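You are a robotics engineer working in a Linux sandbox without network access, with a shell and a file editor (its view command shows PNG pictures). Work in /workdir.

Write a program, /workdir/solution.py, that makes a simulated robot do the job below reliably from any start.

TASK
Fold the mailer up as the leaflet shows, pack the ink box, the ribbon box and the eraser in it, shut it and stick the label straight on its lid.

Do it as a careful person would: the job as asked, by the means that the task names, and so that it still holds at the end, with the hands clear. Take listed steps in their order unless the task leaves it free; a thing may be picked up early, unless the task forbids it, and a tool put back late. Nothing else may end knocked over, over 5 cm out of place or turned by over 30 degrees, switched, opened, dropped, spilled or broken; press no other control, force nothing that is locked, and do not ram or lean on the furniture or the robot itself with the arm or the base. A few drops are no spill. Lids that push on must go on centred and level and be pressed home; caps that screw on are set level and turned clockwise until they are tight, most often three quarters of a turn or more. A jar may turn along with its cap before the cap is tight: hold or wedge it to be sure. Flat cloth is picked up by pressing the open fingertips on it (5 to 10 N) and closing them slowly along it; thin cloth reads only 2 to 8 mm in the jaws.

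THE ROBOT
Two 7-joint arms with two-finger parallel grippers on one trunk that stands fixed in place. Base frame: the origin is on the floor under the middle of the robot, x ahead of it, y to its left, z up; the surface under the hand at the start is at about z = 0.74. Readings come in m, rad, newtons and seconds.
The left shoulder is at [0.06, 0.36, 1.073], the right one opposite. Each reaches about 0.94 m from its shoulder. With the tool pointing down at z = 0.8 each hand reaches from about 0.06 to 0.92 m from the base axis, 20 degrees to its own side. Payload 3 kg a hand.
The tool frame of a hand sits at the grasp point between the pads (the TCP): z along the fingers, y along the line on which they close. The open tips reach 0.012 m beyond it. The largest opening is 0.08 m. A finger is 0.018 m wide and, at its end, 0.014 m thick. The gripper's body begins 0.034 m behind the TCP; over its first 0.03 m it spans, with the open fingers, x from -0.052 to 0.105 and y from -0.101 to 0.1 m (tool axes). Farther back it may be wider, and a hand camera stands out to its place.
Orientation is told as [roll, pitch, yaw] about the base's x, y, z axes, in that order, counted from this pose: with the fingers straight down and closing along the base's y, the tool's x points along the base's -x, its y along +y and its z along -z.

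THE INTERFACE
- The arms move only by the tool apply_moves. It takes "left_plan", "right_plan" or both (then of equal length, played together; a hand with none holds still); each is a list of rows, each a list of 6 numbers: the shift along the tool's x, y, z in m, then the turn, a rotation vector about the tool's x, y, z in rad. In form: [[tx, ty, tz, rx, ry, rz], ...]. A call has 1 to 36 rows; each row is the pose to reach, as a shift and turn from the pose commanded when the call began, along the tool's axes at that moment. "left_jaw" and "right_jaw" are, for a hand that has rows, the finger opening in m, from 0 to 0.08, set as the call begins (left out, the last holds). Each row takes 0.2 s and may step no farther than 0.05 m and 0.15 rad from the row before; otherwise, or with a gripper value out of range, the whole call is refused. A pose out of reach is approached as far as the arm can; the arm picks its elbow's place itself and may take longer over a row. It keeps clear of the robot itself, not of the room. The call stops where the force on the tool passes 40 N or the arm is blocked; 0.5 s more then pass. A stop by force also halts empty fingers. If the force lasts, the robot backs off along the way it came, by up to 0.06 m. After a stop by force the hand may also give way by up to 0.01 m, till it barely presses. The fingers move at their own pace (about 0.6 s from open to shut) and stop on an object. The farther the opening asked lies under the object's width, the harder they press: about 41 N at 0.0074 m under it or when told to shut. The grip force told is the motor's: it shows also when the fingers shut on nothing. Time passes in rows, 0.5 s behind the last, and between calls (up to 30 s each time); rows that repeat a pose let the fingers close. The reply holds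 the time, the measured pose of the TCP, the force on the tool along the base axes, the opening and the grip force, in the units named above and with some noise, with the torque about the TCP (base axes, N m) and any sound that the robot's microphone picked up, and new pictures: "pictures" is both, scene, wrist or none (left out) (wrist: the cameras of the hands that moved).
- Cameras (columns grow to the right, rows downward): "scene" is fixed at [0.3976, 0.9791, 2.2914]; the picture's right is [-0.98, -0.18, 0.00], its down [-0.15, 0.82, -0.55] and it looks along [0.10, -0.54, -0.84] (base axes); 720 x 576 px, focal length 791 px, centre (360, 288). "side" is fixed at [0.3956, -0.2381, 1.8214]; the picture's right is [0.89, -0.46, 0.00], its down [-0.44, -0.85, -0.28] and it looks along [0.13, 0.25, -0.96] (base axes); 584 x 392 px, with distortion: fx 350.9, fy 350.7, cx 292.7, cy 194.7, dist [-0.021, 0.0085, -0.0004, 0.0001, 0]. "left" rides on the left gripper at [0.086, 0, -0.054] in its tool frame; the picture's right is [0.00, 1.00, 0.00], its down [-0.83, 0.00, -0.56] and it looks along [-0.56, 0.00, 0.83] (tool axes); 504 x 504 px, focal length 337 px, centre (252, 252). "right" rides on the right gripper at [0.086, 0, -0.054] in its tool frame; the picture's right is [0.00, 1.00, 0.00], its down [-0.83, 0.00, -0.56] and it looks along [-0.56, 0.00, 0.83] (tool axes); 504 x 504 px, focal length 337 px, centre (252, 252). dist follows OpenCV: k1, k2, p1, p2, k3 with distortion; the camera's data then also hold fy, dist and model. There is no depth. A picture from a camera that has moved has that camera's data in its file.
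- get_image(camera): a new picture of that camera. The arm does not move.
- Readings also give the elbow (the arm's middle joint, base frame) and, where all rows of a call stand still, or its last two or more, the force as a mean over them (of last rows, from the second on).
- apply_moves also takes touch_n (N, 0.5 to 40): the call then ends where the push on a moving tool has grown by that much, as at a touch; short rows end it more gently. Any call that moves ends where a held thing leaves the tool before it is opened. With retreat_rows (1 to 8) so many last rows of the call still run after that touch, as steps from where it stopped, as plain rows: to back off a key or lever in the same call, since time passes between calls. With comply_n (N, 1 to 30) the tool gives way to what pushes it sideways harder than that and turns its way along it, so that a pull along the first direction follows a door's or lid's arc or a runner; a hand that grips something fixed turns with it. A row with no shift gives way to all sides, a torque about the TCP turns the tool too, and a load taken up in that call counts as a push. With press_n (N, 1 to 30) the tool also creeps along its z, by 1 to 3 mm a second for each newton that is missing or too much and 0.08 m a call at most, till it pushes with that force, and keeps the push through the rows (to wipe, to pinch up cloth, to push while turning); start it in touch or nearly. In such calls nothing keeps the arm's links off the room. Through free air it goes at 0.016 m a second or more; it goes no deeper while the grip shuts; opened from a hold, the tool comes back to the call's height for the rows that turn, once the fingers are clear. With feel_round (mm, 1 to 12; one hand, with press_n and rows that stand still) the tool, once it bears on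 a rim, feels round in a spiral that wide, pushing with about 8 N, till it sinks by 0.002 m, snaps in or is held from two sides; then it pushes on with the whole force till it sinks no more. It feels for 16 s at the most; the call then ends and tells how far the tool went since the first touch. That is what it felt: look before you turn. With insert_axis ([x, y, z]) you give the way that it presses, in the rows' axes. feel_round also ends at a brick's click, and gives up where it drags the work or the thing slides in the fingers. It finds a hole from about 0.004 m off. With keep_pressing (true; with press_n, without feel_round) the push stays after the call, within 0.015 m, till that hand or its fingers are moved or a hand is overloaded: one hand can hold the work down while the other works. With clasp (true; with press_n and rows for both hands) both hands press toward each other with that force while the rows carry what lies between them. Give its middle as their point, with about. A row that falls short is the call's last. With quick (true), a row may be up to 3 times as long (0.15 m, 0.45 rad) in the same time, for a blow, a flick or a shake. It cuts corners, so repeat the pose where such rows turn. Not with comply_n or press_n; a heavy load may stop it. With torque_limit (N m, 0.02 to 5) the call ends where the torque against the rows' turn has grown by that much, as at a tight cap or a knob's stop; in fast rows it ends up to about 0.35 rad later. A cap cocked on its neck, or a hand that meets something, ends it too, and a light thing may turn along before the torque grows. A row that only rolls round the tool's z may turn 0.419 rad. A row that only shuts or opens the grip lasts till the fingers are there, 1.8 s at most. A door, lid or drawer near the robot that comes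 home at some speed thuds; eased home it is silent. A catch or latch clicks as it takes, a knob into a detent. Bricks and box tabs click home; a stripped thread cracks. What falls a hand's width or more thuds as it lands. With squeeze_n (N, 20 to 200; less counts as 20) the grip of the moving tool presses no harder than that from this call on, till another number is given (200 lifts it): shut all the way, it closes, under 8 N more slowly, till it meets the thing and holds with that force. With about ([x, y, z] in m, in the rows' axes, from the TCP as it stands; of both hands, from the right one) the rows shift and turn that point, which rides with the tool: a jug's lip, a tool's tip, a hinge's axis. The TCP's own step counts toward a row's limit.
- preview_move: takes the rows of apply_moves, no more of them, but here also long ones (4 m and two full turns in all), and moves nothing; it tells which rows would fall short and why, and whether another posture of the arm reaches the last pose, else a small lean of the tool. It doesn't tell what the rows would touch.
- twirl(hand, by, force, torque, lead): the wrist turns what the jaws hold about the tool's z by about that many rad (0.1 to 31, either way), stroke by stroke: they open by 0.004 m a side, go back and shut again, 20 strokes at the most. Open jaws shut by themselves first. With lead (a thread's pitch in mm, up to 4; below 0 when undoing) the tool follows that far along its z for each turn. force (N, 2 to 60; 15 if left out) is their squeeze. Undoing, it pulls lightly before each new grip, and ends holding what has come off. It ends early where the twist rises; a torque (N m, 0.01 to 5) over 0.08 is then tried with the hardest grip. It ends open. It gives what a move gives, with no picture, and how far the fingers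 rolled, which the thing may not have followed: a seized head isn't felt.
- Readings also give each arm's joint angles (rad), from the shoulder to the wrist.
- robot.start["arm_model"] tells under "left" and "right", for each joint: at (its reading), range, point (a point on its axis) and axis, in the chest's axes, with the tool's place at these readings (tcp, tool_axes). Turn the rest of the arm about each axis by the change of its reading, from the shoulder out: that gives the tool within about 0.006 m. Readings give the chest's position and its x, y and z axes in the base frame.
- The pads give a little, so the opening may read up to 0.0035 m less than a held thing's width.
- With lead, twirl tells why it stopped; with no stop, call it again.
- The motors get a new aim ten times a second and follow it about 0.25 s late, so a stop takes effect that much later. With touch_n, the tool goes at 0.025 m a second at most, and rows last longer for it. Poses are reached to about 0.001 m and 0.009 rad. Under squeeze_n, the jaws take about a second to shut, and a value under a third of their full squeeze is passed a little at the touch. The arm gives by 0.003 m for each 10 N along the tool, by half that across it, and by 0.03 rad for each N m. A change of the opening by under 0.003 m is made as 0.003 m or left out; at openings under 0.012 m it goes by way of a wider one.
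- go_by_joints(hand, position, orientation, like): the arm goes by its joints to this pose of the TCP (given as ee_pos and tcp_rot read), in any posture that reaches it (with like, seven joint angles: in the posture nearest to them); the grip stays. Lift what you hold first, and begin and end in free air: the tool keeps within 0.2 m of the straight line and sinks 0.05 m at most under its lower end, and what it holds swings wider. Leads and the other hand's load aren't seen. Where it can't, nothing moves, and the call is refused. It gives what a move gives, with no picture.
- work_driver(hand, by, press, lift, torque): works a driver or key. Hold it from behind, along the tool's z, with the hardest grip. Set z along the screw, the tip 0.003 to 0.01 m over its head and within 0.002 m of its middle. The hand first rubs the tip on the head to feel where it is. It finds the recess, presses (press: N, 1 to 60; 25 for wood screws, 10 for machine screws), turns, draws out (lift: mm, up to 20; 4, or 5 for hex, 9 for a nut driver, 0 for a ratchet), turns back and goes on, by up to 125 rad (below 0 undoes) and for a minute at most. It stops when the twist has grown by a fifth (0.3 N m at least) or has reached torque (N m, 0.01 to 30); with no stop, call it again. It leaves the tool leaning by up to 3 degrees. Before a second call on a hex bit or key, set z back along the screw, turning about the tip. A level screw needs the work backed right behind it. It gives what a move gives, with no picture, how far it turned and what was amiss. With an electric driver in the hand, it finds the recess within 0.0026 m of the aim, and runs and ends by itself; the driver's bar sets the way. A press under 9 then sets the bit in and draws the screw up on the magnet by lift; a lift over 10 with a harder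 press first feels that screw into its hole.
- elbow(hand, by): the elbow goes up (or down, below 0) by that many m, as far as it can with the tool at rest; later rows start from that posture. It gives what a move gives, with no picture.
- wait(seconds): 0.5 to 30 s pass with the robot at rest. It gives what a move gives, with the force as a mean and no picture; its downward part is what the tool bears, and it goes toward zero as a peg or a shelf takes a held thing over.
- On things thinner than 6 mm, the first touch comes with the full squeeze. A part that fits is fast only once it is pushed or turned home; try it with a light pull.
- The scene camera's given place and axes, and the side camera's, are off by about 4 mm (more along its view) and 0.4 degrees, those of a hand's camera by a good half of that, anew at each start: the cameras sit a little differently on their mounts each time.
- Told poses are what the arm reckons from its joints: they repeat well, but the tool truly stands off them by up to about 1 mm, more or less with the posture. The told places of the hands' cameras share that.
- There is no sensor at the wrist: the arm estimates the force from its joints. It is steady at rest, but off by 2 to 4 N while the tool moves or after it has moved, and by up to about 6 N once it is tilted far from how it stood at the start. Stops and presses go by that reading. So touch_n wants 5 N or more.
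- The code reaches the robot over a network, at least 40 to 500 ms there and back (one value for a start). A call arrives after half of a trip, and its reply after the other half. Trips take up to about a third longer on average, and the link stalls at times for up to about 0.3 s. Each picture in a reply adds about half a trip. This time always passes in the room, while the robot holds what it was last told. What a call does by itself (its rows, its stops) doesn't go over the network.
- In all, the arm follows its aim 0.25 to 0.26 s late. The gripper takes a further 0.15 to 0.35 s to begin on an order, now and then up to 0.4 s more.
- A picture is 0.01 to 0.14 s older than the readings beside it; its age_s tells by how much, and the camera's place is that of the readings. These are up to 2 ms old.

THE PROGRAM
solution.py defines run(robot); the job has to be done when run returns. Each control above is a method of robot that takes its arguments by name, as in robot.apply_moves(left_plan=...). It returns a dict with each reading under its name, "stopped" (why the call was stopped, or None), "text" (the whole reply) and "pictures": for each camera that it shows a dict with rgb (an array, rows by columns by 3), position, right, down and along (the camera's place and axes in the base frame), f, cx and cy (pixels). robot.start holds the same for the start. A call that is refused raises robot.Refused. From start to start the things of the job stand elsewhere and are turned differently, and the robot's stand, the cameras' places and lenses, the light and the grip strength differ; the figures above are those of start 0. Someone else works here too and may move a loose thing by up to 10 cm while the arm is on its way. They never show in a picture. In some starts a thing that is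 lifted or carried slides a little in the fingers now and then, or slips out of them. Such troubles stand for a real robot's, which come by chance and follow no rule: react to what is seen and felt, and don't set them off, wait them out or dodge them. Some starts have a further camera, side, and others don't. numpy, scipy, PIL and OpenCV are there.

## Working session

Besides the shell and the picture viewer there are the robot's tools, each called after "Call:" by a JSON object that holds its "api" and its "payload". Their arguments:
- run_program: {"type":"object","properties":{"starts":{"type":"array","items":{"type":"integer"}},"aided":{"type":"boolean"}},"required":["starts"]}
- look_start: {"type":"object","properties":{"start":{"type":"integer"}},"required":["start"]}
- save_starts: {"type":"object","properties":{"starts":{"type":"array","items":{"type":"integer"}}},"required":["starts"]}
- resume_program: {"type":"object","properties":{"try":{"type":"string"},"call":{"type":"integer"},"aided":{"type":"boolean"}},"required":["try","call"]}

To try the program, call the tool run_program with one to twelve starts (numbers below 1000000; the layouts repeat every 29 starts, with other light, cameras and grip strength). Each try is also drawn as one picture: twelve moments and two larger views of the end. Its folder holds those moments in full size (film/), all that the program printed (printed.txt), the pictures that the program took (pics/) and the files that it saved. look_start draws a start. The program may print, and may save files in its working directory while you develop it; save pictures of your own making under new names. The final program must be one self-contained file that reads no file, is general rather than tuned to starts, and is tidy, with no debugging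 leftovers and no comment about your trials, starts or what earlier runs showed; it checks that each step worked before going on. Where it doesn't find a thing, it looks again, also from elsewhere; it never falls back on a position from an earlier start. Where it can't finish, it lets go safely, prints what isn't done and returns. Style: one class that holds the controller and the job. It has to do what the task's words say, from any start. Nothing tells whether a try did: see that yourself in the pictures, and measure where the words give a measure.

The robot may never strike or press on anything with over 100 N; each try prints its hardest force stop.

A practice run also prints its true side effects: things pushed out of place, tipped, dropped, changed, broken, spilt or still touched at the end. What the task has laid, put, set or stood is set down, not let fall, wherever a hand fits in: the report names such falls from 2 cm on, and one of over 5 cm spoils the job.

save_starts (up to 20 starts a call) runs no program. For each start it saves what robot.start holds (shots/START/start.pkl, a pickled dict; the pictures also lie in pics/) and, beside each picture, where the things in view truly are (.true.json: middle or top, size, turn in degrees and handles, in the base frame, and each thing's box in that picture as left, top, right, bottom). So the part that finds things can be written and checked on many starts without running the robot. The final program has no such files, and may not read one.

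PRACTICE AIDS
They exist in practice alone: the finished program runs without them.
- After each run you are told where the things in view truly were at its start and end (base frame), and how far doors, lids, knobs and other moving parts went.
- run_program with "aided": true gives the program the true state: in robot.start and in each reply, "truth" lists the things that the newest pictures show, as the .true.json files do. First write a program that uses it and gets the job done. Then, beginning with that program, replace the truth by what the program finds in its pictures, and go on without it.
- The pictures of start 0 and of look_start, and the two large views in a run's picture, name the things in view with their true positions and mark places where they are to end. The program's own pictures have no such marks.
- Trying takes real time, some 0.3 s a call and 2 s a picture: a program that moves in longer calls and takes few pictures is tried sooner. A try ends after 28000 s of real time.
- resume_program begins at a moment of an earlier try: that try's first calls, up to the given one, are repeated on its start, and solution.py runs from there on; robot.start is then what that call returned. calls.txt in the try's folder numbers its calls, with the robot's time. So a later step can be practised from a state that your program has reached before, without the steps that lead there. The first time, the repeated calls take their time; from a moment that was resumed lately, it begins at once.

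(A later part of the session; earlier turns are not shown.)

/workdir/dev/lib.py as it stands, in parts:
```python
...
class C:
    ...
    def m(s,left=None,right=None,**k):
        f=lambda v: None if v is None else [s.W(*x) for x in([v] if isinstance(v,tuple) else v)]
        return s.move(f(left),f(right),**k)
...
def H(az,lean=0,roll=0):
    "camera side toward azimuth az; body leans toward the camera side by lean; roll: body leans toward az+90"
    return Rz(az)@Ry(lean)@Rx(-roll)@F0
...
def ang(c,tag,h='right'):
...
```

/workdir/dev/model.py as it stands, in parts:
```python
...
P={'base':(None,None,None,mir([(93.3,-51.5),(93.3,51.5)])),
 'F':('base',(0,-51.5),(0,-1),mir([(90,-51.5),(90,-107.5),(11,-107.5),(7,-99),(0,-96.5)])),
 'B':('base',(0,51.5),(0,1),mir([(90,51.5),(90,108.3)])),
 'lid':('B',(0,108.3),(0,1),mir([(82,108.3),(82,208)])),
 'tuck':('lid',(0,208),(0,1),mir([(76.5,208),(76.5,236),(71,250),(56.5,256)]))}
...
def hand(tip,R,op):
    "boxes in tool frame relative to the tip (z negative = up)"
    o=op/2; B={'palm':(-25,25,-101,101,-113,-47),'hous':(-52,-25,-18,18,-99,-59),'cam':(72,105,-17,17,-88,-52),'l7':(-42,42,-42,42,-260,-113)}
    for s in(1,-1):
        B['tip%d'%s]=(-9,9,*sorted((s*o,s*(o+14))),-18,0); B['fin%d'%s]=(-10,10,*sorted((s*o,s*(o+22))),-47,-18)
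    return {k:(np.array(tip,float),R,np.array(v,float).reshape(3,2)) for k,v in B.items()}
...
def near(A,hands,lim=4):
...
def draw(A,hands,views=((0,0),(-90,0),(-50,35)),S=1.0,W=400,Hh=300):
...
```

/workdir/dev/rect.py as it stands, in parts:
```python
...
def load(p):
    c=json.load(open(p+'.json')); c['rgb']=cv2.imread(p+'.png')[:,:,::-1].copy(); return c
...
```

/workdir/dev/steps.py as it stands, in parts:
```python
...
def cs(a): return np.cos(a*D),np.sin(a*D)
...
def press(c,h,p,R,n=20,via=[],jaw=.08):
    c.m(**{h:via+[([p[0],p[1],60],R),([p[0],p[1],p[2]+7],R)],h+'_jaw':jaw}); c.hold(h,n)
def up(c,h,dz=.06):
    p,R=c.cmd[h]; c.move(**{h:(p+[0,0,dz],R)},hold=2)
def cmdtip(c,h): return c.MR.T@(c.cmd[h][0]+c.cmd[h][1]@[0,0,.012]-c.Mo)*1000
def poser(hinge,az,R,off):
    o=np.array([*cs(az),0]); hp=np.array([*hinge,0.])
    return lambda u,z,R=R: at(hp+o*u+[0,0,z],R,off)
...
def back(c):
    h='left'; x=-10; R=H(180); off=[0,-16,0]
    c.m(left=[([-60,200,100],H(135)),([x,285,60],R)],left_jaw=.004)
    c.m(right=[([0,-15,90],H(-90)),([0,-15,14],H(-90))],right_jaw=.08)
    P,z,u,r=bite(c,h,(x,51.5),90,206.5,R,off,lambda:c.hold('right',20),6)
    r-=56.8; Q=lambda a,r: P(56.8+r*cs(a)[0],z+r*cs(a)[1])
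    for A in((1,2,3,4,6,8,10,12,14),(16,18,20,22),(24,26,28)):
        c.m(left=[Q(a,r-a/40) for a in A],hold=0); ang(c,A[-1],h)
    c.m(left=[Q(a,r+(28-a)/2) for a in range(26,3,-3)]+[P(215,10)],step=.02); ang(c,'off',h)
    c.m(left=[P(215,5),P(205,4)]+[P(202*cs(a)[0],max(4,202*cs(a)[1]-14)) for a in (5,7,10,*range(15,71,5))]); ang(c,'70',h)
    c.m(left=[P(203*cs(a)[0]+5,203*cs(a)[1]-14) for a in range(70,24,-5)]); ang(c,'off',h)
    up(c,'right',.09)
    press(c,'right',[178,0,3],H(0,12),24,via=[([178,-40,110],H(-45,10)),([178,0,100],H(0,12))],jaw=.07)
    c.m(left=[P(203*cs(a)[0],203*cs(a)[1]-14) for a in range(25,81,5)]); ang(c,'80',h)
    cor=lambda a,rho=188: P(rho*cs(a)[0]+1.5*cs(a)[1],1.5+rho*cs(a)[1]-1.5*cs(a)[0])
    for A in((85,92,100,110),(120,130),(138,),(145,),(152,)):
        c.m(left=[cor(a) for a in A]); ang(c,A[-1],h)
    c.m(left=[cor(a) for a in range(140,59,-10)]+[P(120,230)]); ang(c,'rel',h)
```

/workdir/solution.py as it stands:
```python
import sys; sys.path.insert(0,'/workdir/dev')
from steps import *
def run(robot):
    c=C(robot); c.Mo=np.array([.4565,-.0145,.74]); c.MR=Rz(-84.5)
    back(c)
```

Call:
{"api": "resume_program", "payload": {"try": "030_start16", "call": 21, "aided": true}}

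```text
start 16: the program ran to its end; ended at 67 s after 7 calls; force stops 1, the hardest at 40 N; side effects: mo box is still touched; picture: runs/033_start16/film.png
truly, at the start (base frame, m): mailer middle [0.454, -0.014, 0.741], turned -85.0 degrees; ink box middle [0.584, 0.256, 0.749], turned -146.0 degrees; mailer inside top [0.458, -0.014, 0.743], turned -85.0 degrees; ribbon box middle [0.611, 0.391, 0.748], turned 67.0 degrees; eraser middle [0.57, -0.343, 0.748], turned -16.0 degrees; label middle [0.652, -0.262, 0.799], turned -79.0 degrees; label feeder middle [0.689, -0.254, 0.775], turned -79.0 degrees; mailer right lid wing middle [0.621, -0.103, 0.741], turned to 0.0 degrees (shut 90.0, open 0.0); mailer right back ear middle [0.542, -0.12, 0.741], turned to 0.0 degrees (shut 90.0, open 0.0); mailer right inner wall middle [0.469, -0.198, 0.741], turned to -0.0 degrees (shut 90.0, open 0.0); mailer left lid wing middle [0.604, 0.101, 0.741], turned to 0.0 degrees (shut 90.0, open 0.0); mailer right wall top middle [0.467, -0.168, 0.741], turned to -0.0 degrees (shut 90.0, open 0.0); leaflet middle [0.882, -0.057, 0.873], turned -95.0 degrees; mailer left back ear middle [0.523, 0.104, 0.741], turned to 0.0 degrees (shut 90.0, open 0.0); mailer right outer wall middle [0.464, -0.136, 0.741], turned to -0.0 degrees (shut 90.0, open 0.0); mailer left inner wall middle [0.439, 0.17, 0.741], turned to -0.0 degrees (shut 90.0, open 0.0)
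truly, at the end (base frame, m): mailer middle [0.456, -0.015, 0.741], turned -84.0 degrees; ink box middle [0.584, 0.256, 0.749], turned -146.0 degrees; mailer inside top [0.46, -0.014, 0.743], turned -84.0 degrees; ribbon box middle [0.611, 0.391, 0.748], turned 67.0 degrees; eraser middle [0.57, -0.343, 0.748], turned -16.0 degrees; label middle [0.652, -0.262, 0.799], turned -79.0 degrees; mailer front wall middle [0.393, -0.021, 0.767], turned to 66.0 degrees (shut 90.0, open 0.0); mailer tuck flap middle [0.688, 0.008, 0.742], turned to -0.0 degrees (shut 90.0, open 0.0); mailer back wall middle [0.536, -0.007, 0.742], turned to 0.0 degrees (shut 90.0, open 0.0); mailer right front ear middle [0.405, -0.132, 0.766], turned to 0.0 degrees (shut 90.0, open 0.0); mailer left front ear middle [0.383, 0.091, 0.766], turned to 0.0 degrees (shut 90.0, open 0.0); mailer right outer wall middle [0.468, -0.136, 0.742], turned to 0.0 degrees (shut 90.0, open 0.0); mailer left outer wall middle [0.444, 0.107, 0.742], turned to 0.0 degrees (shut 90.0, open 0.0); mailer lid middle [0.614, 0.001, 0.742], turned to 0.0 degrees (shut 90.0, open 0.0); mailer right back ear middle [0.545, -0.119, 0.742], turned to 0.0 degrees (shut 90.0, open 0.0); mailer left back ear middle [0.523, 0.105, 0.742], turned to 0.0 degrees (shut 90.0, open 0.0)
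truly, parts that move: mailer right lid wing turns from 90 (shut) to 0 (open) degrees: 0 at the start, 0 to 0 on the way, -0 at the end; mailer right back ear turns from 90 (shut) to 0 (open) degrees: 0 at the start, 0 to 0 on the way, 0 at the end; mailer right inner wall turns from 90 (shut) to 0 (open) degrees: -0 at the start, -0 to -0 on the way, -0 at the end; mailer left lid wing turns from 90 (shut) to 0 (open) degrees: 0 at the start, 0 to 0 on the way, -0 at the end; mailer right wall top turns from 90 (shut) to 0 (open) degrees: -0 at the start, -0 to -0 on the way, -0 at the end; mailer left back ear turns from 90 (shut) to 0 (open) degrees: 0 at the start, 0 to 0 on the way, 0 at the end; mailer right outer wall turns from 90 (shut) to 0 (open) degrees: -0 at the start, -0 to -0 on the way, 0 at the end; mailer left inner wall turns from 90 (shut) to 0 (open) degrees: -0 at the start, -0 to -0 on the way, -0 at the end
[7] !! [ -9 282  16] [ 1  0 -1] M(0,-1,2 y-84 t0) F=66 STOP in row 5 (left hand): the force on the tool passed its limit at 40 N (the readings are from
```

```bash
cd /workdir
python - <<'E'
s=open('dev/steps.py').read()
s=s.replace("x=-10; R=H(180); off=[0,-16,0]","x=-10; R=H(-90); off=[9,0,0]").replace("[([-60,200,100],H(135)),([x,285,60],R)],left_jaw=.004","[([-60,150,130],H(135)),([-60,220,130],H(-135)),([x,275,60],R)],left_jaw=0")
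open('dev/steps.py','w').write(s)
E
```

```text
(no output)
```

Call:
{"api": "resume_program", "payload": {"try": "030_start16", "call": 21, "aided": true}}

```text
start 16: the program ran to its end; ended at 91 s after 16 calls; force stops 0; side effects: mo box is still touched; picture: runs/034_start16/film.png
truly, at the start (base frame, m): mailer middle [0.454, -0.014, 0.741], turned -85.0 degrees; ink box middle [0.584, 0.256, 0.749], turned -146.0 degrees; mailer inside top [0.458, -0.014, 0.743], turned -85.0 degrees; ribbon box middle [0.611, 0.391, 0.748], turned 67.0 degrees; eraser middle [0.57, -0.343, 0.748], turned -16.0 degrees; label middle [0.652, -0.262, 0.799], turned -79.0 degrees; label feeder middle [0.689, -0.254, 0.775], turned -79.0 degrees; mailer right lid wing middle [0.621, -0.103, 0.741], turned to 0.0 degrees (shut 90.0, open 0.0); mailer right back ear middle [0.542, -0.12, 0.741], turned to 0.0 degrees (shut 90.0, open 0.0); mailer right inner wall middle [0.469, -0.198, 0.741], turned to -0.0 degrees (shut 90.0, open 0.0); mailer left lid wing middle [0.604, 0.101, 0.741], turned to 0.0 degrees (shut 90.0, open 0.0); mailer right wall top middle [0.467, -0.168, 0.741], turned to -0.0 degrees (shut 90.0, open 0.0); leaflet middle [0.882, -0.057, 0.873], turned -95.0 degrees; mailer left back ear middle [0.523, 0.104, 0.741], turned to 0.0 degrees (shut 90.0, open 0.0); mailer right outer wall middle [0.464, -0.136, 0.741], turned to -0.0 degrees (shut 90.0, open 0.0); mailer left inner wall middle [0.439, 0.17, 0.741], turned to -0.0 degrees (shut 90.0, open 0.0)
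truly, at the end (base frame, m): mailer middle [0.456, -0.014, 0.741], turned -84.0 degrees; ink box middle [0.584, 0.256, 0.749], turned -146.0 degrees; mailer inside top [0.46, -0.014, 0.743], turned -84.0 degrees; ribbon box middle [0.611, 0.391, 0.748], turned 67.0 degrees; eraser middle [0.57, -0.343, 0.748], turned -16.0 degrees; label middle [0.652, -0.262, 0.799], turned -79.0 degrees; mailer front wall middle [0.393, -0.02, 0.767], turned to 66.1 degrees (shut 90.0, open 0.0); mailer back wall middle [0.536, -0.006, 0.742], turned to 0.3 degrees (shut 90.0, open 0.0); mailer right front ear middle [0.405, -0.132, 0.766], turned to -0.0 degrees (shut 90.0, open 0.0); mailer right outer wall middle [0.468, -0.136, 0.741], turned to 0.0 degrees (shut 90.0, open 0.0); mailer left front ear middle [0.383, 0.091, 0.766], turned to 0.0 degrees (shut 90.0, open 0.0); mailer left outer wall middle [0.444, 0.107, 0.742], turned to 0.0 degrees (shut 90.0, open 0.0); mailer right back ear middle [0.545, -0.118, 0.742], turned to 0.0 degrees (shut 90.0, open 0.0); mailer left back ear middle [0.523, 0.105, 0.742], turned to 0.0 degrees (shut 90.0, open 0.0); mailer right wall top middle [0.471, -0.167, 0.742], turned to -0.0 degrees (shut 90.0, open 0.0); mailer left wall top middle [0.441, 0.139, 0.742], turned to -0.0 degrees (shut 90.0, open 0.0)
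truly, parts that move: mailer right lid wing turns from 90 (shut) to 0 (open) degrees: 0 at the start, 0 to 0 on the way, -0 at the end; mailer right back ear turns from 90 (shut) to 0 (open) degrees: 0 at the start, 0 to 0 on the way, 0 at the end; mailer right inner wall turns from 90 (shut) to 0 (open) degrees: -0 at the start, -0 to -0 on the way, -0 at the end; mailer left lid wing turns from 90 (shut) to 0 (open) degrees: 0 at the start, 0 to 0 on the way, -0 at the end; mailer right wall top turns from 90 (shut) to 0 (open) degrees: -0 at the start, -0 to -0 on the way, -0 at the end; mailer left back ear turns from 90 (shut) to 0 (open) degrees: 0 at the start, 0 to 0 on the way, 0 at the end; mailer right outer wall turns from 90 (shut) to 0 (open) degrees: -0 at the start, -0 to -0 on the way, 0 at the end; mailer left inner wall turns from 90 (shut) to 0 (open) degrees: -0 at the start, -0 to -0 on the way, -0 at the end
[8] table z0.30 [-10 275   0] [ 1 -1  3] M(-1,-0,1 y-85 t0) F=66 
[11] bite z0.3 u206.9 r204.5 [-10 267   1] [ 2  5 -1] M(-1,-0,1 y-85 t0) F=66 
[12] 14 [-10 264  38] [ 1  7 -1] M(-1,-0,1 y-84 t0) B=5 F=66 lid=6 tuck=2 
[13] 22 [-10 258  59] [ 1 10  3] M(-1,-0,1 y-84 t0) B=6 F=66 lid=11 tuck=5 
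[14] 28 [-10 252  73] [1 9 3] M(-1,-0,1 y-84 t0) B=8 F=66 lid=15 tuck=8 
[15] off [-10 276  11] [ 1 -1  0] M(-1,-0,1 y-84 t0) F=66 tuck=1 
left hand out of reach, approached as far as the arm can: row 17 (row 17: the arm would meet the other arm; short by 0.009 m and 0.0 rad)
```

```bash
cd /workdir; python - <<'E'
s=open('dev/steps.py').read()
i=s.index("    for A in((1,2,3,4,6,8"); j=s.index("    up(c,'right',.09)")
s=s[:i]+'''    for A in((1,2,3,4,6,8,10,12,14,16,18,20,22,24,26,28),(30,32,34),(36,38)):
        c.m(left=[Q(a,r-a/40) for a in A],hold=0); ang(c,A[-1],h)
    c.m(left=[Q(a,r+(38-a)/3) for a in range(36,5,-3)]+[P(215,12)],step=.02); ang(c,'off',h)
    Q=lambda a,d,r=204: P(r*cs(a)[0],max(3,r*cs(a)[1]-d))
    c.m(left=[P(213,6),P(211,3),P(206,3)],step=.003); ang(c,'seat',h)
    for A in((4,5,6,8,10,12),(14,16,18,21),(24,27,30,35),(40,45,50,55)):
        c.m(left=[Q(a,np.interp(a,[4,30],[13,12]),np.interp(a,[4,15,55],[204.5,202.5,200])) for a in A],hold=0); ang(c,A[-1],h)
    c.m(left=[Q(a,20) for a in range(55,14,-5)]); ang(c,'off',h)
'''+s[j:]
s=s.replace("c.m(left=[P(203*cs(a)[0],203*cs(a)[1]-14) for a in range(25,81,5)])","c.m(left=[Q(a,18,200) for a in range(20,81,5)])")
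open('dev/steps.py','w').write(s)
E
```

```text
(no output)
```

Call:
{"api": "resume_program", "payload": {"try": "030_start16", "call": 21, "aided": true}}

```text
start 16: the program ran to its end; ended at 116 s after 28 calls; force stops 0; side effects: mo box flap is still touched; mo box right inner is still touched; picture: runs/035_start16/film.png
truly, at the start (base frame, m): mailer middle [0.454, -0.014, 0.741], turned -85.0 degrees; ink box middle [0.584, 0.256, 0.749], turned -146.0 degrees; mailer inside top [0.458, -0.014, 0.743], turned -85.0 degrees; ribbon box middle [0.611, 0.391, 0.748], turned 67.0 degrees; eraser middle [0.57, -0.343, 0.748], turned -16.0 degrees; label middle [0.652, -0.262, 0.799], turned -79.0 degrees; label feeder middle [0.689, -0.254, 0.775], turned -79.0 degrees; mailer right lid wing middle [0.621, -0.103, 0.741], turned to 0.0 degrees (shut 90.0, open 0.0); mailer right back ear middle [0.542, -0.12, 0.741], turned to 0.0 degrees (shut 90.0, open 0.0); mailer right inner wall middle [0.469, -0.198, 0.741], turned to -0.0 degrees (shut 90.0, open 0.0); mailer left lid wing middle [0.604, 0.101, 0.741], turned to 0.0 degrees (shut 90.0, open 0.0); mailer right wall top middle [0.467, -0.168, 0.741], turned to -0.0 degrees (shut 90.0, open 0.0); leaflet middle [0.882, -0.057, 0.873], turned -95.0 degrees; mailer left back ear middle [0.523, 0.104, 0.741], turned to 0.0 degrees (shut 90.0, open 0.0); mailer right outer wall middle [0.464, -0.136, 0.741], turned to -0.0 degrees (shut 90.0, open 0.0); mailer left inner wall middle [0.439, 0.17, 0.741], turned to -0.0 degrees (shut 90.0, open 0.0)
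truly, at the end (base frame, m): mailer middle [0.451, -0.015, 0.742], turned -84.0 degrees; ink box middle [0.584, 0.256, 0.749], turned -146.0 degrees; mailer inside top [0.455, -0.015, 0.743], turned -84.0 degrees; ribbon box middle [0.611, 0.391, 0.748], turned 67.0 degrees; eraser middle [0.57, -0.343, 0.748], turned -16.0 degrees; label middle [0.652, -0.262, 0.799], turned -79.0 degrees; mailer right inner wall middle [0.47, -0.199, 0.741], turned to 0.6 degrees (shut 90.0, open 0.0); mailer tuck flap middle [0.501, -0.01, 0.915], turned to 4.0 degrees (shut 90.0, open 0.0); mailer right wall top middle [0.467, -0.168, 0.741], turned to -0.3 degrees (shut 90.0, open 0.0); mailer right outer wall middle [0.464, -0.137, 0.742], turned to -0.4 degrees (shut 90.0, open 0.0); mailer right back ear middle [0.526, -0.12, 0.766], turned to 0.0 degrees (shut 90.0, open 0.0); mailer right front ear middle [0.401, -0.134, 0.767], turned to -0.0 degrees (shut 90.0, open 0.0); mailer lid middle [0.517, -0.008, 0.842], turned to 37.8 degrees (shut 90.0, open 0.0); mailer right lid wing middle [0.528, -0.11, 0.842], turned to -0.0 degrees (shut 90.0, open 0.0); mailer left lid wing middle [0.507, 0.094, 0.842], turned to -0.0 degrees (shut 90.0, open 0.0); mailer back wall middle [0.515, -0.009, 0.767], turned to 63.8 degrees (shut 90.0, open 0.0)
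truly, parts that move: mailer right lid wing turns from 90 (shut) to 0 (open) degrees: 0 at the start, 0 to 0 on the way, -0 at the end; mailer right back ear turns from 90 (shut) to 0 (open) degrees: 0 at the start, 0 to 0 on the way, 0 at the end; mailer right inner wall turns from 90 (shut) to 0 (open) degrees: -0 at the start, -0 to 0.6 on the way, 0.6 at the end; mailer left lid wing turns from 90 (shut) to 0 (open) degrees: 0 at the start, 0 to 0 on the way, -0 at the end; mailer right wall top turns from 90 (shut) to 0 (open) degrees: -0 at the start, -0.6 to -0 on the way, -0.3 at the end; mailer left back ear turns from 90 (shut) to 0 (open) degrees: 0 at the start, 0 to 0 on the way, 0 at the end; mailer right outer wall turns from 90 (shut) to 0 (open) degrees: -0 at the start, -0.4 to -0 on the way, -0.4 at the end; mailer left inner wall turns from 90 (shut) to 0 (open) degrees: -0 at the start, -0 to -0 on the way, -0 at the end
[8] table z0.20 [-10 274   0] [0 1 3] M(-1,-0,1 y-85 t0) F=66 
[11] bite z0.2 u206.7 r204.5 [-10 267   2] [1 5 0] M(-1,-0,1 y-85 t0) F=66 
[12] 28 [-11 252  73] [ 0 11  2] M(-1,-0,1 y-84 t0) B=8 F=66 lid=15 tuck=8 
[13] 34 [-11 244  86] [0 8 3] M(-1,-0,1 y-84 t0) B=6 F=66 lid=23 tuck=8 
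[14] 38 [-11 237  94] [0 9 3] M(-1,-0,1 y-84 t0) B=4 F=66 lid=30 tuck=8 
[15] off [-10 276  13] [0 0 0] M(-1,-0,1 y-84 t0) F=66 lid=8 
[16] seat [-10 267   4] [ 0 -1 -1] M(-1,-0,1 y-84 t0) F=66 lid=8 
[17] 12 [-10 260  31] [-1  3  0] M(-1,-0,1 y-84 t0) B=2 F=66 lid=15 
[18] 21 [-10 250  61] [ 1  2 -1] M(-1,-0,1 y-84 t0) B=7 F=66 lid=20 tuck=2 
[19] 35 [-10 226 105] [ 0  2 -1] M(-1,-0,1 y-84 t0) B=14 F=66 lid=28 tuck=4 
[20] 55 [ -9 176 153] [1 1 0] M(-1,-0,1 y-84 t0) B=28 F=66 lid=35 tuck=4 
[21] off [-11 260  35] [2 5 3] M(-1,-0,1 y-84 t0) F=66 lid=16 tuck=2 
[27] 80 [-10  96 180] [1 1 0] M(-0,-6,2 y-84 t0) B=50 lid=39 tuck=4 
left hand out of reach, approached as far as the arm can: row 3 (row 3: the arm would meet the other arm; short by 0.021 m and 0.0 rad)
```

```bash
cd /workdir; python - <<'E'
s=open('dev/steps.py').read()
i=s.index("    for A in((4,5,6,8,10,12)")
s=s[:i]+'''    for A in((5,6,8,10,12),(14,16,18,21),(24,27,30,35),(40,45,50,55)):
        c.m(left=[Q(a,np.interp(a,[5,30],[17,18]),np.interp(a,[5,15,30,55],[205,205,206.5,208])) for a in A],hold=0); ang(c,A[-1],h)
    c.m(left=[Q(a,22,210) for a in range(55,24,-5)]+[P(215,60)]); ang(c,'off',h)
    up(c,'right',.09)
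    press(c,'right',[178,0,3],H(0,12),24,via=[([178,-40,110],H(-45,10)),([178,0,100],H(0,12))],jaw=.07)
    P=poser((-45,51.5),90,R,off)
    c.m(left=[Q(a,22,208) for a in range(25,81,5)]); ang(c,'80',h)
    cor=lambda a,rho=186: P(rho*cs(a)[0]+1.5*cs(a)[1],1.5+rho*cs(a)[1]-1.5*cs(a)[0])
    print(c.prev([cor(a) for a in(90,100,110,120,130,140,150)],[(cmdtip(c,'right'),H(0,12))]*7))
    for A in((85,92,100,110),(120,130),(138,),(145,),(152,)):
        c.m(left=[cor(a) for a in A]); ang(c,A[-1],h)
    c.m(left=[cor(a) for a in range(140,59,-10)]+[P(120,230)]); ang(c,'rel',h)
'''
s=s.replace("(30,32,34),(36,38)):","(30,32,34,36),):").replace("Q(a,r+(38-a)/3) for a in range(36,5,-3)","Q(a,r+(36-a)/3) for a in range(34,5,-3)")
open('dev/steps.py','w').write(s)
E
```

```text
(no output)
```

Call:
{"api": "resume_program", "payload": {"try": "030_start16", "call": 21, "aided": true}}

```text
start 16: the program ran to its end; ended at 116 s after 29 calls; force stops 0; side effects: mo box right inner is still touched; picture: runs/036_start16/film.png
truly, at the start (base frame, m): mailer middle [0.454, -0.014, 0.741], turned -85.0 degrees; ink box middle [0.584, 0.256, 0.749], turned -146.0 degrees; mailer inside top [0.458, -0.014, 0.743], turned -85.0 degrees; ribbon box middle [0.611, 0.391, 0.748], turned 67.0 degrees; eraser middle [0.57, -0.343, 0.748], turned -16.0 degrees; label middle [0.652, -0.262, 0.799], turned -79.0 degrees; label feeder middle [0.689, -0.254, 0.775], turned -79.0 degrees; mailer right lid wing middle [0.621, -0.103, 0.741], turned to 0.0 degrees (shut 90.0, open 0.0); mailer right back ear middle [0.542, -0.12, 0.741], turned to 0.0 degrees (shut 90.0, open 0.0); mailer right inner wall middle [0.469, -0.198, 0.741], turned to -0.0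 degrees (shut 90.0, open 0.0); mailer left lid wing middle [0.604, 0.101, 0.741], turned to 0.0 degrees (shut 90.0, open 0.0); mailer right wall top middle [0.467, -0.168, 0.741], turned to -0.0 degrees (shut 90.0, open 0.0); leaflet middle [0.882, -0.057, 0.873], turned -95.0 degrees; mailer left back ear middle [0.523, 0.104, 0.741], turned to 0.0 degrees (shut 90.0, open 0.0); mailer right outer wall middle [0.464, -0.136, 0.741], turned to -0.0 degrees (shut 90.0, open 0.0); mailer left inner wall middle [0.439, 0.17, 0.741], turned to -0.0 degrees (shut 90.0, open 0.0)
truly, at the end (base frame, m): mailer middle [0.456, -0.015, 0.742], turned -84.0 degrees; ink box middle [0.584, 0.256, 0.749], turned -146.0 degrees; mailer inside top [0.46, -0.014, 0.743], turned -84.0 degrees; ribbon box middle [0.611, 0.391, 0.748], turned 67.0 degrees; eraser middle [0.57, -0.343, 0.748], turned -16.0 degrees; label middle [0.652, -0.262, 0.799], turned -79.0 degrees; mailer right inner wall middle [0.474, -0.199, 0.741], turned to 0.4 degrees (shut 90.0, open 0.0); mailer right wall top middle [0.471, -0.168, 0.741], turned to -0.3 degrees (shut 90.0, open 0.0); mailer right outer wall middle [0.468, -0.136, 0.741], turned to -0.0 degrees (shut 90.0, open 0.0); mailer right front ear middle [0.405, -0.133, 0.766], turned to -0.0 degrees (shut 90.0, open 0.0); mailer right back ear middle [0.545, -0.119, 0.745], turned to 0.0 degrees (shut 90.0, open 0.0); mailer right lid wing middle [0.621, -0.101, 0.767], turned to -0.0 degrees (shut 90.0, open 0.0); mailer front wall middle [0.393, -0.021, 0.767], turned to 65.9 degrees (shut 90.0, open 0.0); mailer left front ear middle [0.382, 0.091, 0.766], turned to 0.0 degrees (shut 90.0, open 0.0); mailer back wall middle [0.535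, -0.007, 0.746], turned to 8.4 degrees (shut 90.0, open 0.0); mailer left outer wall middle [0.444, 0.107, 0.742], turned to 0.4 degrees (shut 90.0, open 0.0)
truly, parts that move: mailer right lid wing turns from 90 (shut) to 0 (open) degrees: 0 at the start, 0 to 0 on the way, -0 at the end; mailer right back ear turns from 90 (shut) to 0 (open) degrees: 0 at the start, 0 to 0 on the way, 0 at the end; mailer right inner wall turns from 90 (shut) to 0 (open) degrees: -0 at the start, -0.1 to 0.4 on the way, 0.4 at the end; mailer left lid wing turns from 90 (shut) to 0 (open) degrees: 0 at the start, 0 to 0 on the way, -0 at the end; mailer right wall top turns from 90 (shut) to 0 (open) degrees: -0 at the start, -0.3 to -0 on the way, -0.3 at the end; mailer left back ear turns from 90 (shut) to 0 (open) degrees: 0 at the start, 0 to 0 on the way, 0 at the end; mailer right outer wall turns from 90 (shut) to 0 (open) degrees: -0 at the start, -0 to -0 on the way, -0 at the end; mailer left inner wall turns from 90 (shut) to 0 (open) degrees: -0 at the start, -0 to -0 on the way, -0 at the end
[8] table z0.30 [ -9 275   0] [0 1 2] M(-1,-0,1 y-85 t0) F=66 
[12] bite z0.3 u206.8 r203.8 [-10 267   2] [2 5 0] M(-1,-0,1 y-85 t0) F=66 
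[13] 28 [-11 252  73] [0 9 3] M(-1,-0,1 y-84 t0) B=7 F=66 lid=15 tuck=8 
[14] 36 [-11 240  91] [-1  8  4] M(-1,-0,1 y-84 t0) B=4 F=66 lid=28 tuck=9 
[15] off [-10 276  13] [ 2 -1  0] M(-1,-0,1 y-84 t0) F=66 lid=7 tuck=1 
[16] seat [-10 267   4] [ 0 -1  0] M(-1,-0,1 y-84 t0) F=66 lid=7 tuck=1 
[17] 12 [-10 262  26] [1 3 0] M(-1,-0,1 y-84 t0) B=2 F=66 lid=13 tuck=1 
[18] 21 [-10 253  57] [ 1  1 -1] M(-1,-0,1 y-84 t0) B=7 F=66 lid=18 tuck=2 
[19] 35 [-10 230 101] [1 2 0] M(-1,-0,1 y-84 t0) B=14 F=66 lid=25 tuck=4 
[20] 55 [-10 180 153] [ 1  1 -1] M(-1,-0,1 y-84 t0) B=29 F=66 lid=32 tuck=5 
[21] off [-10 275  61] [ 0 -1  1] M(-1,-0,1 y-84 t0) B=9 F=66 lid=12 tuck=1 
[27] 80 [-46  97 183] [ 1 -2  1] M(0,-1,2 y-84 t0) B=8 F=66 lid=11 
left hand would fall short: row 3, 4, 5, 6, 7 (row 3: the arm would meet the other arm; short by 0.012 m and 0.0 rad; another posture of the arm reaches the last pose)
left hand out of reach, approached as far as the arm can: row 5 (row 5: the arm would meet the other arm; short by 0.012 m and 0.0 rad)
```

```bash
cd /workdir; tail -1 runs/036_start16/q.txt; cat > dev/fk.py <<'E'
import pickle,numpy as np,json,sys
from scipy.spatial.transform import Rotation as Rot
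def fk(m,q):
    J=m['joints'] if 'joints' in m else m
    R=np.eye(3); t=np.zeros(3); P=[]
    for j,a in zip(J,q):
        p=R@np.array(j['point'])+t; ax=R@np.array(j['axis']); P.append((p,ax))
        Q=Rot.from_rotvec(ax*(a-j['at'])).as_matrix(); R=Q@R; t=Q@(t-p)+p
    return P,R@np.array(m['tcp'])+t,R
if __name__=='__main__':
    s=pickle.load(open('/workdir/shots/16/start.pkl','rb')); n,ql,qr=json.loads(open(sys.argv[1]).readlines()[-1])
    for h,q in(('left',ql),('right',qr)):
        m=s['arm_model'][h]; P,t,R=fk(m,q); print(h,[np.round(p+s['chest position'],2).tolist() for p,a in P],np.round(t+s['chest position'],3))
    print([ (j['range']) for j in m['joints']])
E
python dev/fk.py runs/036_start16/q.txt
```

```text
[28, [0.684, 0.117, 0.0, 2.318, -0.002, 0.705, 0.782], [0.766, 0.466, -0.3, 2.45, 1.122, 0.353, -2.243]]Traceback (most recent call last):
  File "/workdir/dev/fk.py", line 13, in <module>
    m=s['arm_model'][h]; P,t,R=fk(m,q); print(h,[np.round(p+s['chest position'],2).tolist() for p,a in P],np.round(t+s['chest position'],3))
                               ~~^^^^^
  File "/workdir/dev/fk.py", line 7, in fk
    p=R@np.array(j['point'])+t; ax=R@np.array(j['axis']); P.append((p,ax))
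                 ~^^^^^^^^^
TypeError: string indices must be integers, not 'str'
```

```bash
cd /workdir; python -c "
from PIL import Image
im=Image.open('runs/036_start16/film.png'); im.crop((0,600,640,1000)).save('tmp/a.png')"
```

```text
(no output)
```

View /workdir/tmp/a.png

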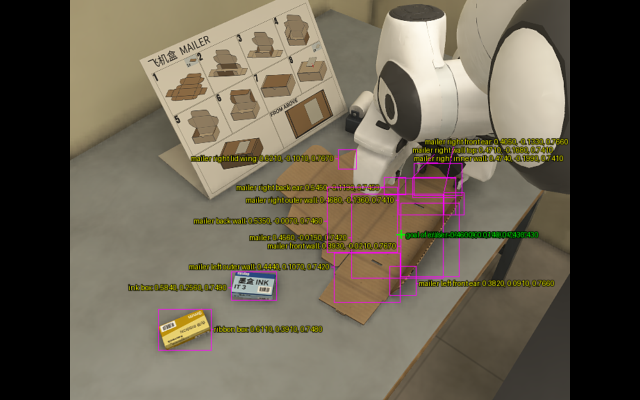

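```bash
cd /workdir; python - <<'E'
import pickle
s=pickle.load(open('shots/16/start.pkl','rb')); m=s['arm_model']
print(type(m),{k:(list(v) if isinstance(v,dict) else str(v)[:100]) for k,v in m.items()}); print(str(m['right'])[:900])
E
```

```text
<class 'dict'> {'left': ['at', 'range', 'point', 'axis', 'slides', 'tcp', 'tool_axes'], 'right': ['at', 'range', 'point', 'axis', 'slides', 'tcp', 'tool_axes']}
{'at': [0.10769, 0.1953, 0.08639, 1.89839, -0.01885, 1.0465, 0.20246], 'range': [[-2.86234, 2.86234], [-1.72788, 1.72788], [-2.86234, 2.86234], [0.10472, 3.03687], [-2.86234, 2.86234], [-0.57596, 3.12414], [-3.64774, 2.07694]], 'point': [[0.06, -0.36, 0.0], [0.06, -0.36, 0.0], [0.121, -0.3534, 0.31], [0.2004, -0.3377, 0.294], [0.5671, -0.2642, 0.1741], [0.5671, -0.2642, 0.1741], [0.6535, -0.2465, 0.0673]], 'axis': [[0.0, 0.0, 1.0], [-0.1075, 0.9942, 0.0], [0.1929, 0.0209, 0.981], [-0.1912, 0.9814, 0.0167], [0.8492, 0.1739, -0.4986], [-0.2005, 0.9797, 0.0004], [0.0021, 0.0008, -1.0]], 'slides': [False, False, False, False, False, False, False], 'tcp': [0.6537, -0.2464, -0.0327], 'tool_axes': [[-1.0, 0.0006, -0.0021], [0.0006, 1.0, 0.0008], [0.0021, 0.0008, -1.0]]}
```

```bash
cd /workdir; cat > dev/fk.py <<'E'
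import pickle,numpy as np,json,sys
from scipy.spatial.transform import Rotation as Rot
def fk(m,q):
    R=np.eye(3); t=np.zeros(3); P=[]
    for p0,a0,at,a in zip(m['point'],m['axis'],m['at'],q):
        p=R@np.array(p0)+t; ax=R@np.array(a0); P.append((p,ax))
        Q=Rot.from_rotvec(ax*(a-at)).as_matrix(); R=Q@R; t=Q@(t-p)+p
    return P,R@np.array(m['tcp'])+t,R
if __name__=='__main__':
    s=pickle.load(open('/workdir/shots/16/start.pkl','rb')); n,ql,qr=json.loads(open(sys.argv[1]).readlines()[-1])
    for h,q in(('left',ql),('right',qr)):
        m=s['arm_model'][h]; P,t,R=fk(m,q); print(h,[np.round(p+s['chest position'],2).tolist() for p,a in P[2:]],np.round(t+s['chest position'],3))
E
python dev/fk.py runs/036_start16/q.txt; cut -c1-200 runs/036_start16/q.txt | sed -n '1p;5p;21,24p'
```

```text
left [[0.09, 0.34, 1.39], [0.15, 0.28, 1.38], [0.39, 0.09, 1.14], [0.39, 0.09, 1.14], [0.46, 0.03, 1.03]] [0.463 0.032 0.932]
right [[0.16, -0.26, 1.36], [0.23, -0.23, 1.32], [0.4, -0.19, 0.97], [0.4, -0.19, 0.97], [0.48, -0.22, 0.85]] [ 0.474 -0.195  0.757]
[1, [0.429, 0.754, 0.035, 1.527, -0.03, 0.866, 0.122], [1.972, 0.138, -1.11, 2.824, 0.003, 0.127, 0.782]]
[5, [0.499, 0.962, -0.045, 1.26, 0.045, 0.918, 0.541], [1.203, 0.588, -0.391, 2.269, 0.606, 0.382, 0.208]]
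[21, [0.508, 0.962, -0.059, 1.26, 0.061, 0.92, 0.534], [1.199, 0.588, -0.387, 2.271, 0.604, 0.377, 0.206]]
[22, [0.508, 0.962, -0.059, 1.262, 0.061, 0.918, 0.534], [1.36, 0.386, -0.586, 2.335, 0.429, 0.522, 0.335]]
[23, [0.508, 0.962, -0.059, 1.262, 0.061, 0.918, 0.534], [0.778, 0.45, -0.316, 2.459, 1.105, 0.363, -2.225]]
[24, [0.508, 0.962, -0.059, 1.26, 0.061, 0.918, 0.534], [0.768, 0.464, -0.302, 2.45, 1.124, 0.356, -2.243]]
```

```bash
cd /workdir
python - <<'E'
s=open('dev/steps.py').read()
i=s.index("    P=poser((-45,51.5),90,R,off)")
s=s[:i]+'''def back2(c):
    h='left'; P=poser((-40,51.5),90,H(-45),[9,14,0]); Q=lambda a,d,r=204: P(r*cs(a)[0],max(3,r*cs(a)[1]-d))
    c.m(left=[P(222,50),P(215,30)])
    c.m(left=[Q(a,32,207) for a in range(18,81,5)]); ang(c,'80',h)
    cor=lambda a,rho=174: P(rho*cs(a)[0]+1.5*cs(a)[1],1.5+rho*cs(a)[1]-1.5*cs(a)[0])
    for A in((85,92,100,110),(120,130),(138,),(145,),(152,),(157,)):
        c.m(left=[cor(a) for a in A]); ang(c,A[-1],h)
    c.m(left=[cor(a) for a in range(140,59,-10)]+[P(120,230)]); ang(c,'rel',h)
'''
open('dev/steps.py','w').write(s)
E
python -c "
import sys; sys.path.insert(0,'dev')
from lib import *
print(H(-45)@[9,14,0],H(-45)@[9,-14,0])"
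sed -i 's/back(c)/back(c); back2(c)/' solution.py
```

```text
[ -3.53553391 -16.26345597   0.        ] [16.26345597  3.53553391  0.        ]
```

Call:
{"api": "resume_program", "payload": {"try": "030_start16", "call": 21, "aided": true}}

```text
start 16: the program ran to its end; ended at 129 s after 35 calls; force stops 0; side effects: mo box right inner is still touched; picture: runs/037_start16/film.png
truly, at the start (base frame, m): mailer middle [0.454, -0.014, 0.741], turned -85.0 degrees; ink box middle [0.584, 0.256, 0.749], turned -146.0 degrees; mailer inside top [0.458, -0.014, 0.743], turned -85.0 degrees; ribbon box middle [0.611, 0.391, 0.748], turned 67.0 degrees; eraser middle [0.57, -0.343, 0.748], turned -16.0 degrees; label middle [0.652, -0.262, 0.799], turned -79.0 degrees; label feeder middle [0.689, -0.254, 0.775], turned -79.0 degrees; mailer right lid wing middle [0.621, -0.103, 0.741], turned to 0.0 degrees (shut 90.0, open 0.0); mailer right back ear middle [0.542, -0.12, 0.741], turned to 0.0 degrees (shut 90.0, open 0.0); mailer right inner wall middle [0.469, -0.198, 0.741], turned to -0.0 degrees (shut 90.0, open 0.0); mailer left lid wing middle [0.604, 0.101, 0.741], turned to 0.0 degrees (shut 90.0, open 0.0); mailer right wall top middle [0.467, -0.168, 0.741], turned to -0.0 degrees (shut 90.0, open 0.0); leaflet middle [0.882, -0.057, 0.873], turned -95.0 degrees; mailer left back ear middle [0.523, 0.104, 0.741], turned to 0.0 degrees (shut 90.0, open 0.0); mailer right outer wall middle [0.464, -0.136, 0.741], turned to -0.0 degrees (shut 90.0, open 0.0); mailer left inner wall middle [0.439, 0.17, 0.741], turned to -0.0 degrees (shut 90.0, open 0.0)
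truly, at the end (base frame, m): mailer middle [0.454, -0.014, 0.742], turned -84.0 degrees; ink box middle [0.584, 0.256, 0.749], turned -146.0 degrees; mailer inside top [0.458, -0.014, 0.743], turned -84.0 degrees; ribbon box middle [0.611, 0.391, 0.748], turned 67.0 degrees; eraser middle [0.57, -0.343, 0.748], turned -16.0 degrees; label middle [0.652, -0.262, 0.799], turned -79.0 degrees; mailer right inner wall middle [0.474, -0.198, 0.741], turned to 0.6 degrees (shut 90.0, open 0.0); mailer right wall top middle [0.471, -0.167, 0.741], turned to -0.6 degrees (shut 90.0, open 0.0); mailer right outer wall middle [0.467, -0.136, 0.742], turned to -0.0 degrees (shut 90.0, open 0.0); mailer right front ear middle [0.404, -0.133, 0.766], turned to -0.0 degrees (shut 90.0, open 0.0); mailer right back ear middle [0.528, -0.12, 0.767], turned to -0.0 degrees (shut 90.0, open 0.0); mailer tuck flap middle [0.536, -0.006, 0.919], turned to 1.5 degrees (shut 90.0, open 0.0); mailer right lid wing middle [0.542, -0.108, 0.844], turned to -0.0 degrees (shut 90.0, open 0.0); mailer lid middle [0.531, -0.006, 0.844], turned to 17.8 degrees (shut 90.0, open 0.0); mailer left lid wing middle [0.52, 0.096, 0.844], turned to -0.0 degrees (shut 90.0, open 0.0); mailer front wall middle [0.392, -0.021, 0.767], turned to 65.9 degrees (shut 90.0, open 0.0)
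truly, parts that move: mailer right lid wing turns from 90 (shut) to 0 (open) degrees: 0 at the start, 0 to 0 on the way, -0 at the end; mailer right back ear turns from 90 (shut) to 0 (open) degrees: 0 at the start, 0 to 0 on the way, -0 at the end; mailer right inner wall turns from 90 (shut) to 0 (open) degrees: -0 at the start, -0.1 to 0.6 on the way, 0.6 at the end; mailer left lid wing turns from 90 (shut) to 0 (open) degrees: 0 at the start, 0 to 0 on the way, -0 at the end; mailer right wall top turns from 90 (shut) to 0 (open) degrees: -0 at the start, -0.6 to -0 on the way, -0.6 at the end; mailer left back ear turns from 90 (shut) to 0 (open) degrees: 0 at the start, 0 to 0 on the way, 0 at the end; mailer right outer wall turns from 90 (shut) to 0 (open) degrees: -0 at the start, -0 to -0 on the way, -0 at the end; mailer left inner wall turns from 90 (shut) to 0 (open) degrees: -0 at the start, -0 to -0 on the way, -0 at the end
[8] table z0.40 [ -9 274   0] [1 1 2] M(-1,-0,1 y-85 t0) F=66 
[12] bite z0.4 u206.9 r203.8 [-10 267   2] [2 5 0] M(-1,-0,1 y-85 t0) F=66 
[13] 28 [-11 252  73] [ 0 10  3] M(-1,-0,1 y-84 t0) B=8 F=66 lid=15 tuck=8 
[14] 36 [-11 240  91] [-1  8  5] M(-1,-0,1 y-84 t0) B=4 F=66 lid=28 tuck=9 
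[15] off [-10 276  13] [ 1 -1  0] M(-1,-0,1 y-84 t0) F=66 lid=7 tuck=1 
[16] seat [-10 267   4] [ 0 -1  0] M(-1,-0,1 y-84 t0) F=66 lid=7 tuck=1 
[17] 12 [-10 262  27] [ 0  2 -1] M(-1,-0,1 y-84 t0) B=2 F=66 lid=13 tuck=1 
[18] 21 [-10 253  57] [ 2  1 -1] M(-1,-0,1 y-84 t0) B=7 F=66 lid=18 tuck=2 
[19] 35 [-10 230 102] [1 2 0] M(-1,-0,1 y-84 t0) B=14 F=66 lid=26 tuck=4 
[20] 55 [-10 181 153] [ 1  1 -1] M(-1,-0,1 y-84 t0) B=29 F=66 lid=32 tuck=5 
[21] off [-10 276  61] [ 1 -2  0] M(-1,-0,1 y-84 t0) B=9 F=66 lid=12 tuck=1 
[28] 80 [-37 111 171] [0 1 1] M(-1,-2,2 y-84 t0) B=49 lid=38 tuck=5 
[29] 110 [-36  10 166] [0 0 1] M(-1,-2,2 y-84 t0) B=82 lid=37 tuck=4 
[30] 130 [-36 -43 137] [1 1 3] M(-1,-2,2 y-84 t0) B~103 F=66 lid=35 tuck=3 
[31] 138 [-36 -60 120] [ 1 -1  2] M(-1,-2,2 y-84 t0) B~113 F=66 lid=34 tuck=3 
[32] 145 [-36 -73 104] [ 2 -1  2] M(-1,-2,2 y-84 t0) B~121 F=66 lid=33 tuck=3 
[33] 152 [-37 -85  86] [ 1 -1  2] M(-1,-2,2 y-84 t0) B~129 F=66 lid=33 tuck=3 
[34] 157 [-37 -92  72] [ 2 -1  1] M(-1,-2,2 y-84 t0) B~134 F=66 lid=32 tuck=3 
[35] rel [-37 188 231] [ 0 -2 -1] M(-1,-2,2 y-84 t0) B~67 F=66 lid=18 tuck=2
```

```bash
cd /workdir; tail -2 runs/037_start16/calls.txt; cat >> dev/steps.py <<'E'
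def mir(s,pose):
    if s>0: return pose
    M=np.diag([-1.,1,1]); return (M@np.array(pose[0],float),M@pose[1]@np.diag([1.,-1,1]))
def back_ear_path(g=50):
    out=[]
    for e in(0,15,30,45,60,75,90,105,120,135,145):
        R=H(-min(e,90),np.interp(e,[0,30,90],[30,28,8])); z=np.interp(e,[0,45,90,120],[28,28,22,16])
        y0=np.interp(e,[0,30,90,135],[78,58,58,62]); rho=np.interp(e,[0,90,145],[24,22,20])
        p=[90+rho*cs(e)[0]+1.5*cs(e)[1],y0-rho*cs(e)[1]+1.5*cs(e)[0],z]
        out.append((e,at(p,R,[-9,-g/2,0])))
    return out
def ears(c,s):
    h='right' if s>0 else 'left'; M=lambda L:[mir(s,p) for p in L]
    B=back_ear_path(); p0,R0_=B[0][1]
    c.m(**{h:M([([200,30,150],H(-45,10)),(p0+[50,0,40],R0_),(p0+[40,0,5],R0_),(p0,R0_)]),h+'_jaw':.05})
    for i in range(1,11,2): c.m(**{h:M([B[i][1],B[i+1][1]])},step=.008); ang(c,B[i+1][0],h)
    c.m(**{h:M([B[8][1],(B[7][1][0]+[10,-10,10],B[7][1][1]),([90,-5,90],H(-90,8))])},step=.015); ang(c,'rel',h)
    R=H(-90)
    c.m(**{h:M([([122,-100,85],R),([122,-95,18],R)]),h+'_jaw':0})
    for P in([(122,-70),(122,-50)],[(118,-32),(108,-24)],[(96,-28),(88,-33)],[(84,-37)]):
        c.m(**{h:M([([*p,16],R) for p in P])},step=.008); ang(c,'fe',h)
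    c.m(**{h:M([([105,-25,20],R),([125,-25,40],R),([125,-25,90],R)])},step=.015); ang(c,'rel',h)
E
cat > tmp/t.py <<'E'
import sys; sys.path.insert(0,'/workdir/dev')
from steps import *
import cv2
ims=[]
for e,(p,R) in back_ear_path():
    A=dict(F=66,B=np.interp(e,[0,30,90,135],[67,82,75,65]),lid=18,Rbe=e); hs={'r':model.hand(p,R,50)}
    print(e,np.round(p),model.near(A,hs))
    if e in(0,45,135): ims.append(model.draw(A,hs,views=((0,0),(-90,89),(-50,35)),S=.9))
cv2.imwrite('tmp/a.png',np.vstack(ims))
E
python tmp/t.py
```

```text
55 123.9 s apply_moves
56 128.8 s apply_moves
0 [122.  54.  24.] ['r.hous-Rw:3']
15 [114.  37.  24.] ['r.fin-1-Rbe:4']
30 [105.  22.  24.] ['r.palm-F:4', 'r.palm-Rfe:2', 'r.hous-Rw:4', 'r.tip-1-Rbe:1', 'r.fin-1-Rbe:0']
45 [96. 19. 24.] ['r.palm-F:4', 'r.tip-1-Rbe:-0', 'r.fin-1-Rbe:-1']
60 [85. 19. 23.] ['r.hous-lid:3', 'r.hous-Rw:2', 'r.cam-Rfe:-1', 'r.tip-1-Rbe:-1', 'r.fin-1-Rbe:-1']
75 [75. 22. 22.] ['r.hous-lid:-2', 'r.hous-Rw:-2', 'r.cam-F:-1', 'r.cam-Rfe:1', 'r.tip-1-Rbe:-1', 'r.fin-1-Rbe:-1']
90 [66. 27. 21.] ['r.hous-lid:-7', 'r.hous-Rw:-4', 'r.tip-1-Rbe:-0', 'r.fin-1-Rbe:-0']
105 [61. 29. 18.] ['r.hous-lid:-4', 'r.hous-Rw:2', 'r.cam-F:2', 'r.tip-1-Rbe:-1', 'r.fin-1-Rbe:1']
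120 [56. 33. 15.] ['r.hous-lid:-3', 'r.cam-F:-2', 'r.tip-1-Rbe:-2', 'r.fin-1-Rbe:2']
135 [52. 38. 15.] ['r.hous-lid:-3', 'r.cam-F:-1', 'r.tip-1-Rbe:-2', 'r.fin-1-Rbe:3']
145 [49. 40. 15.] ['r.hous-lid:-5', 'r.cam-F:1', 'r.tip-1-Rbe:-2', 'r.fin-1-Rbe:4']
```

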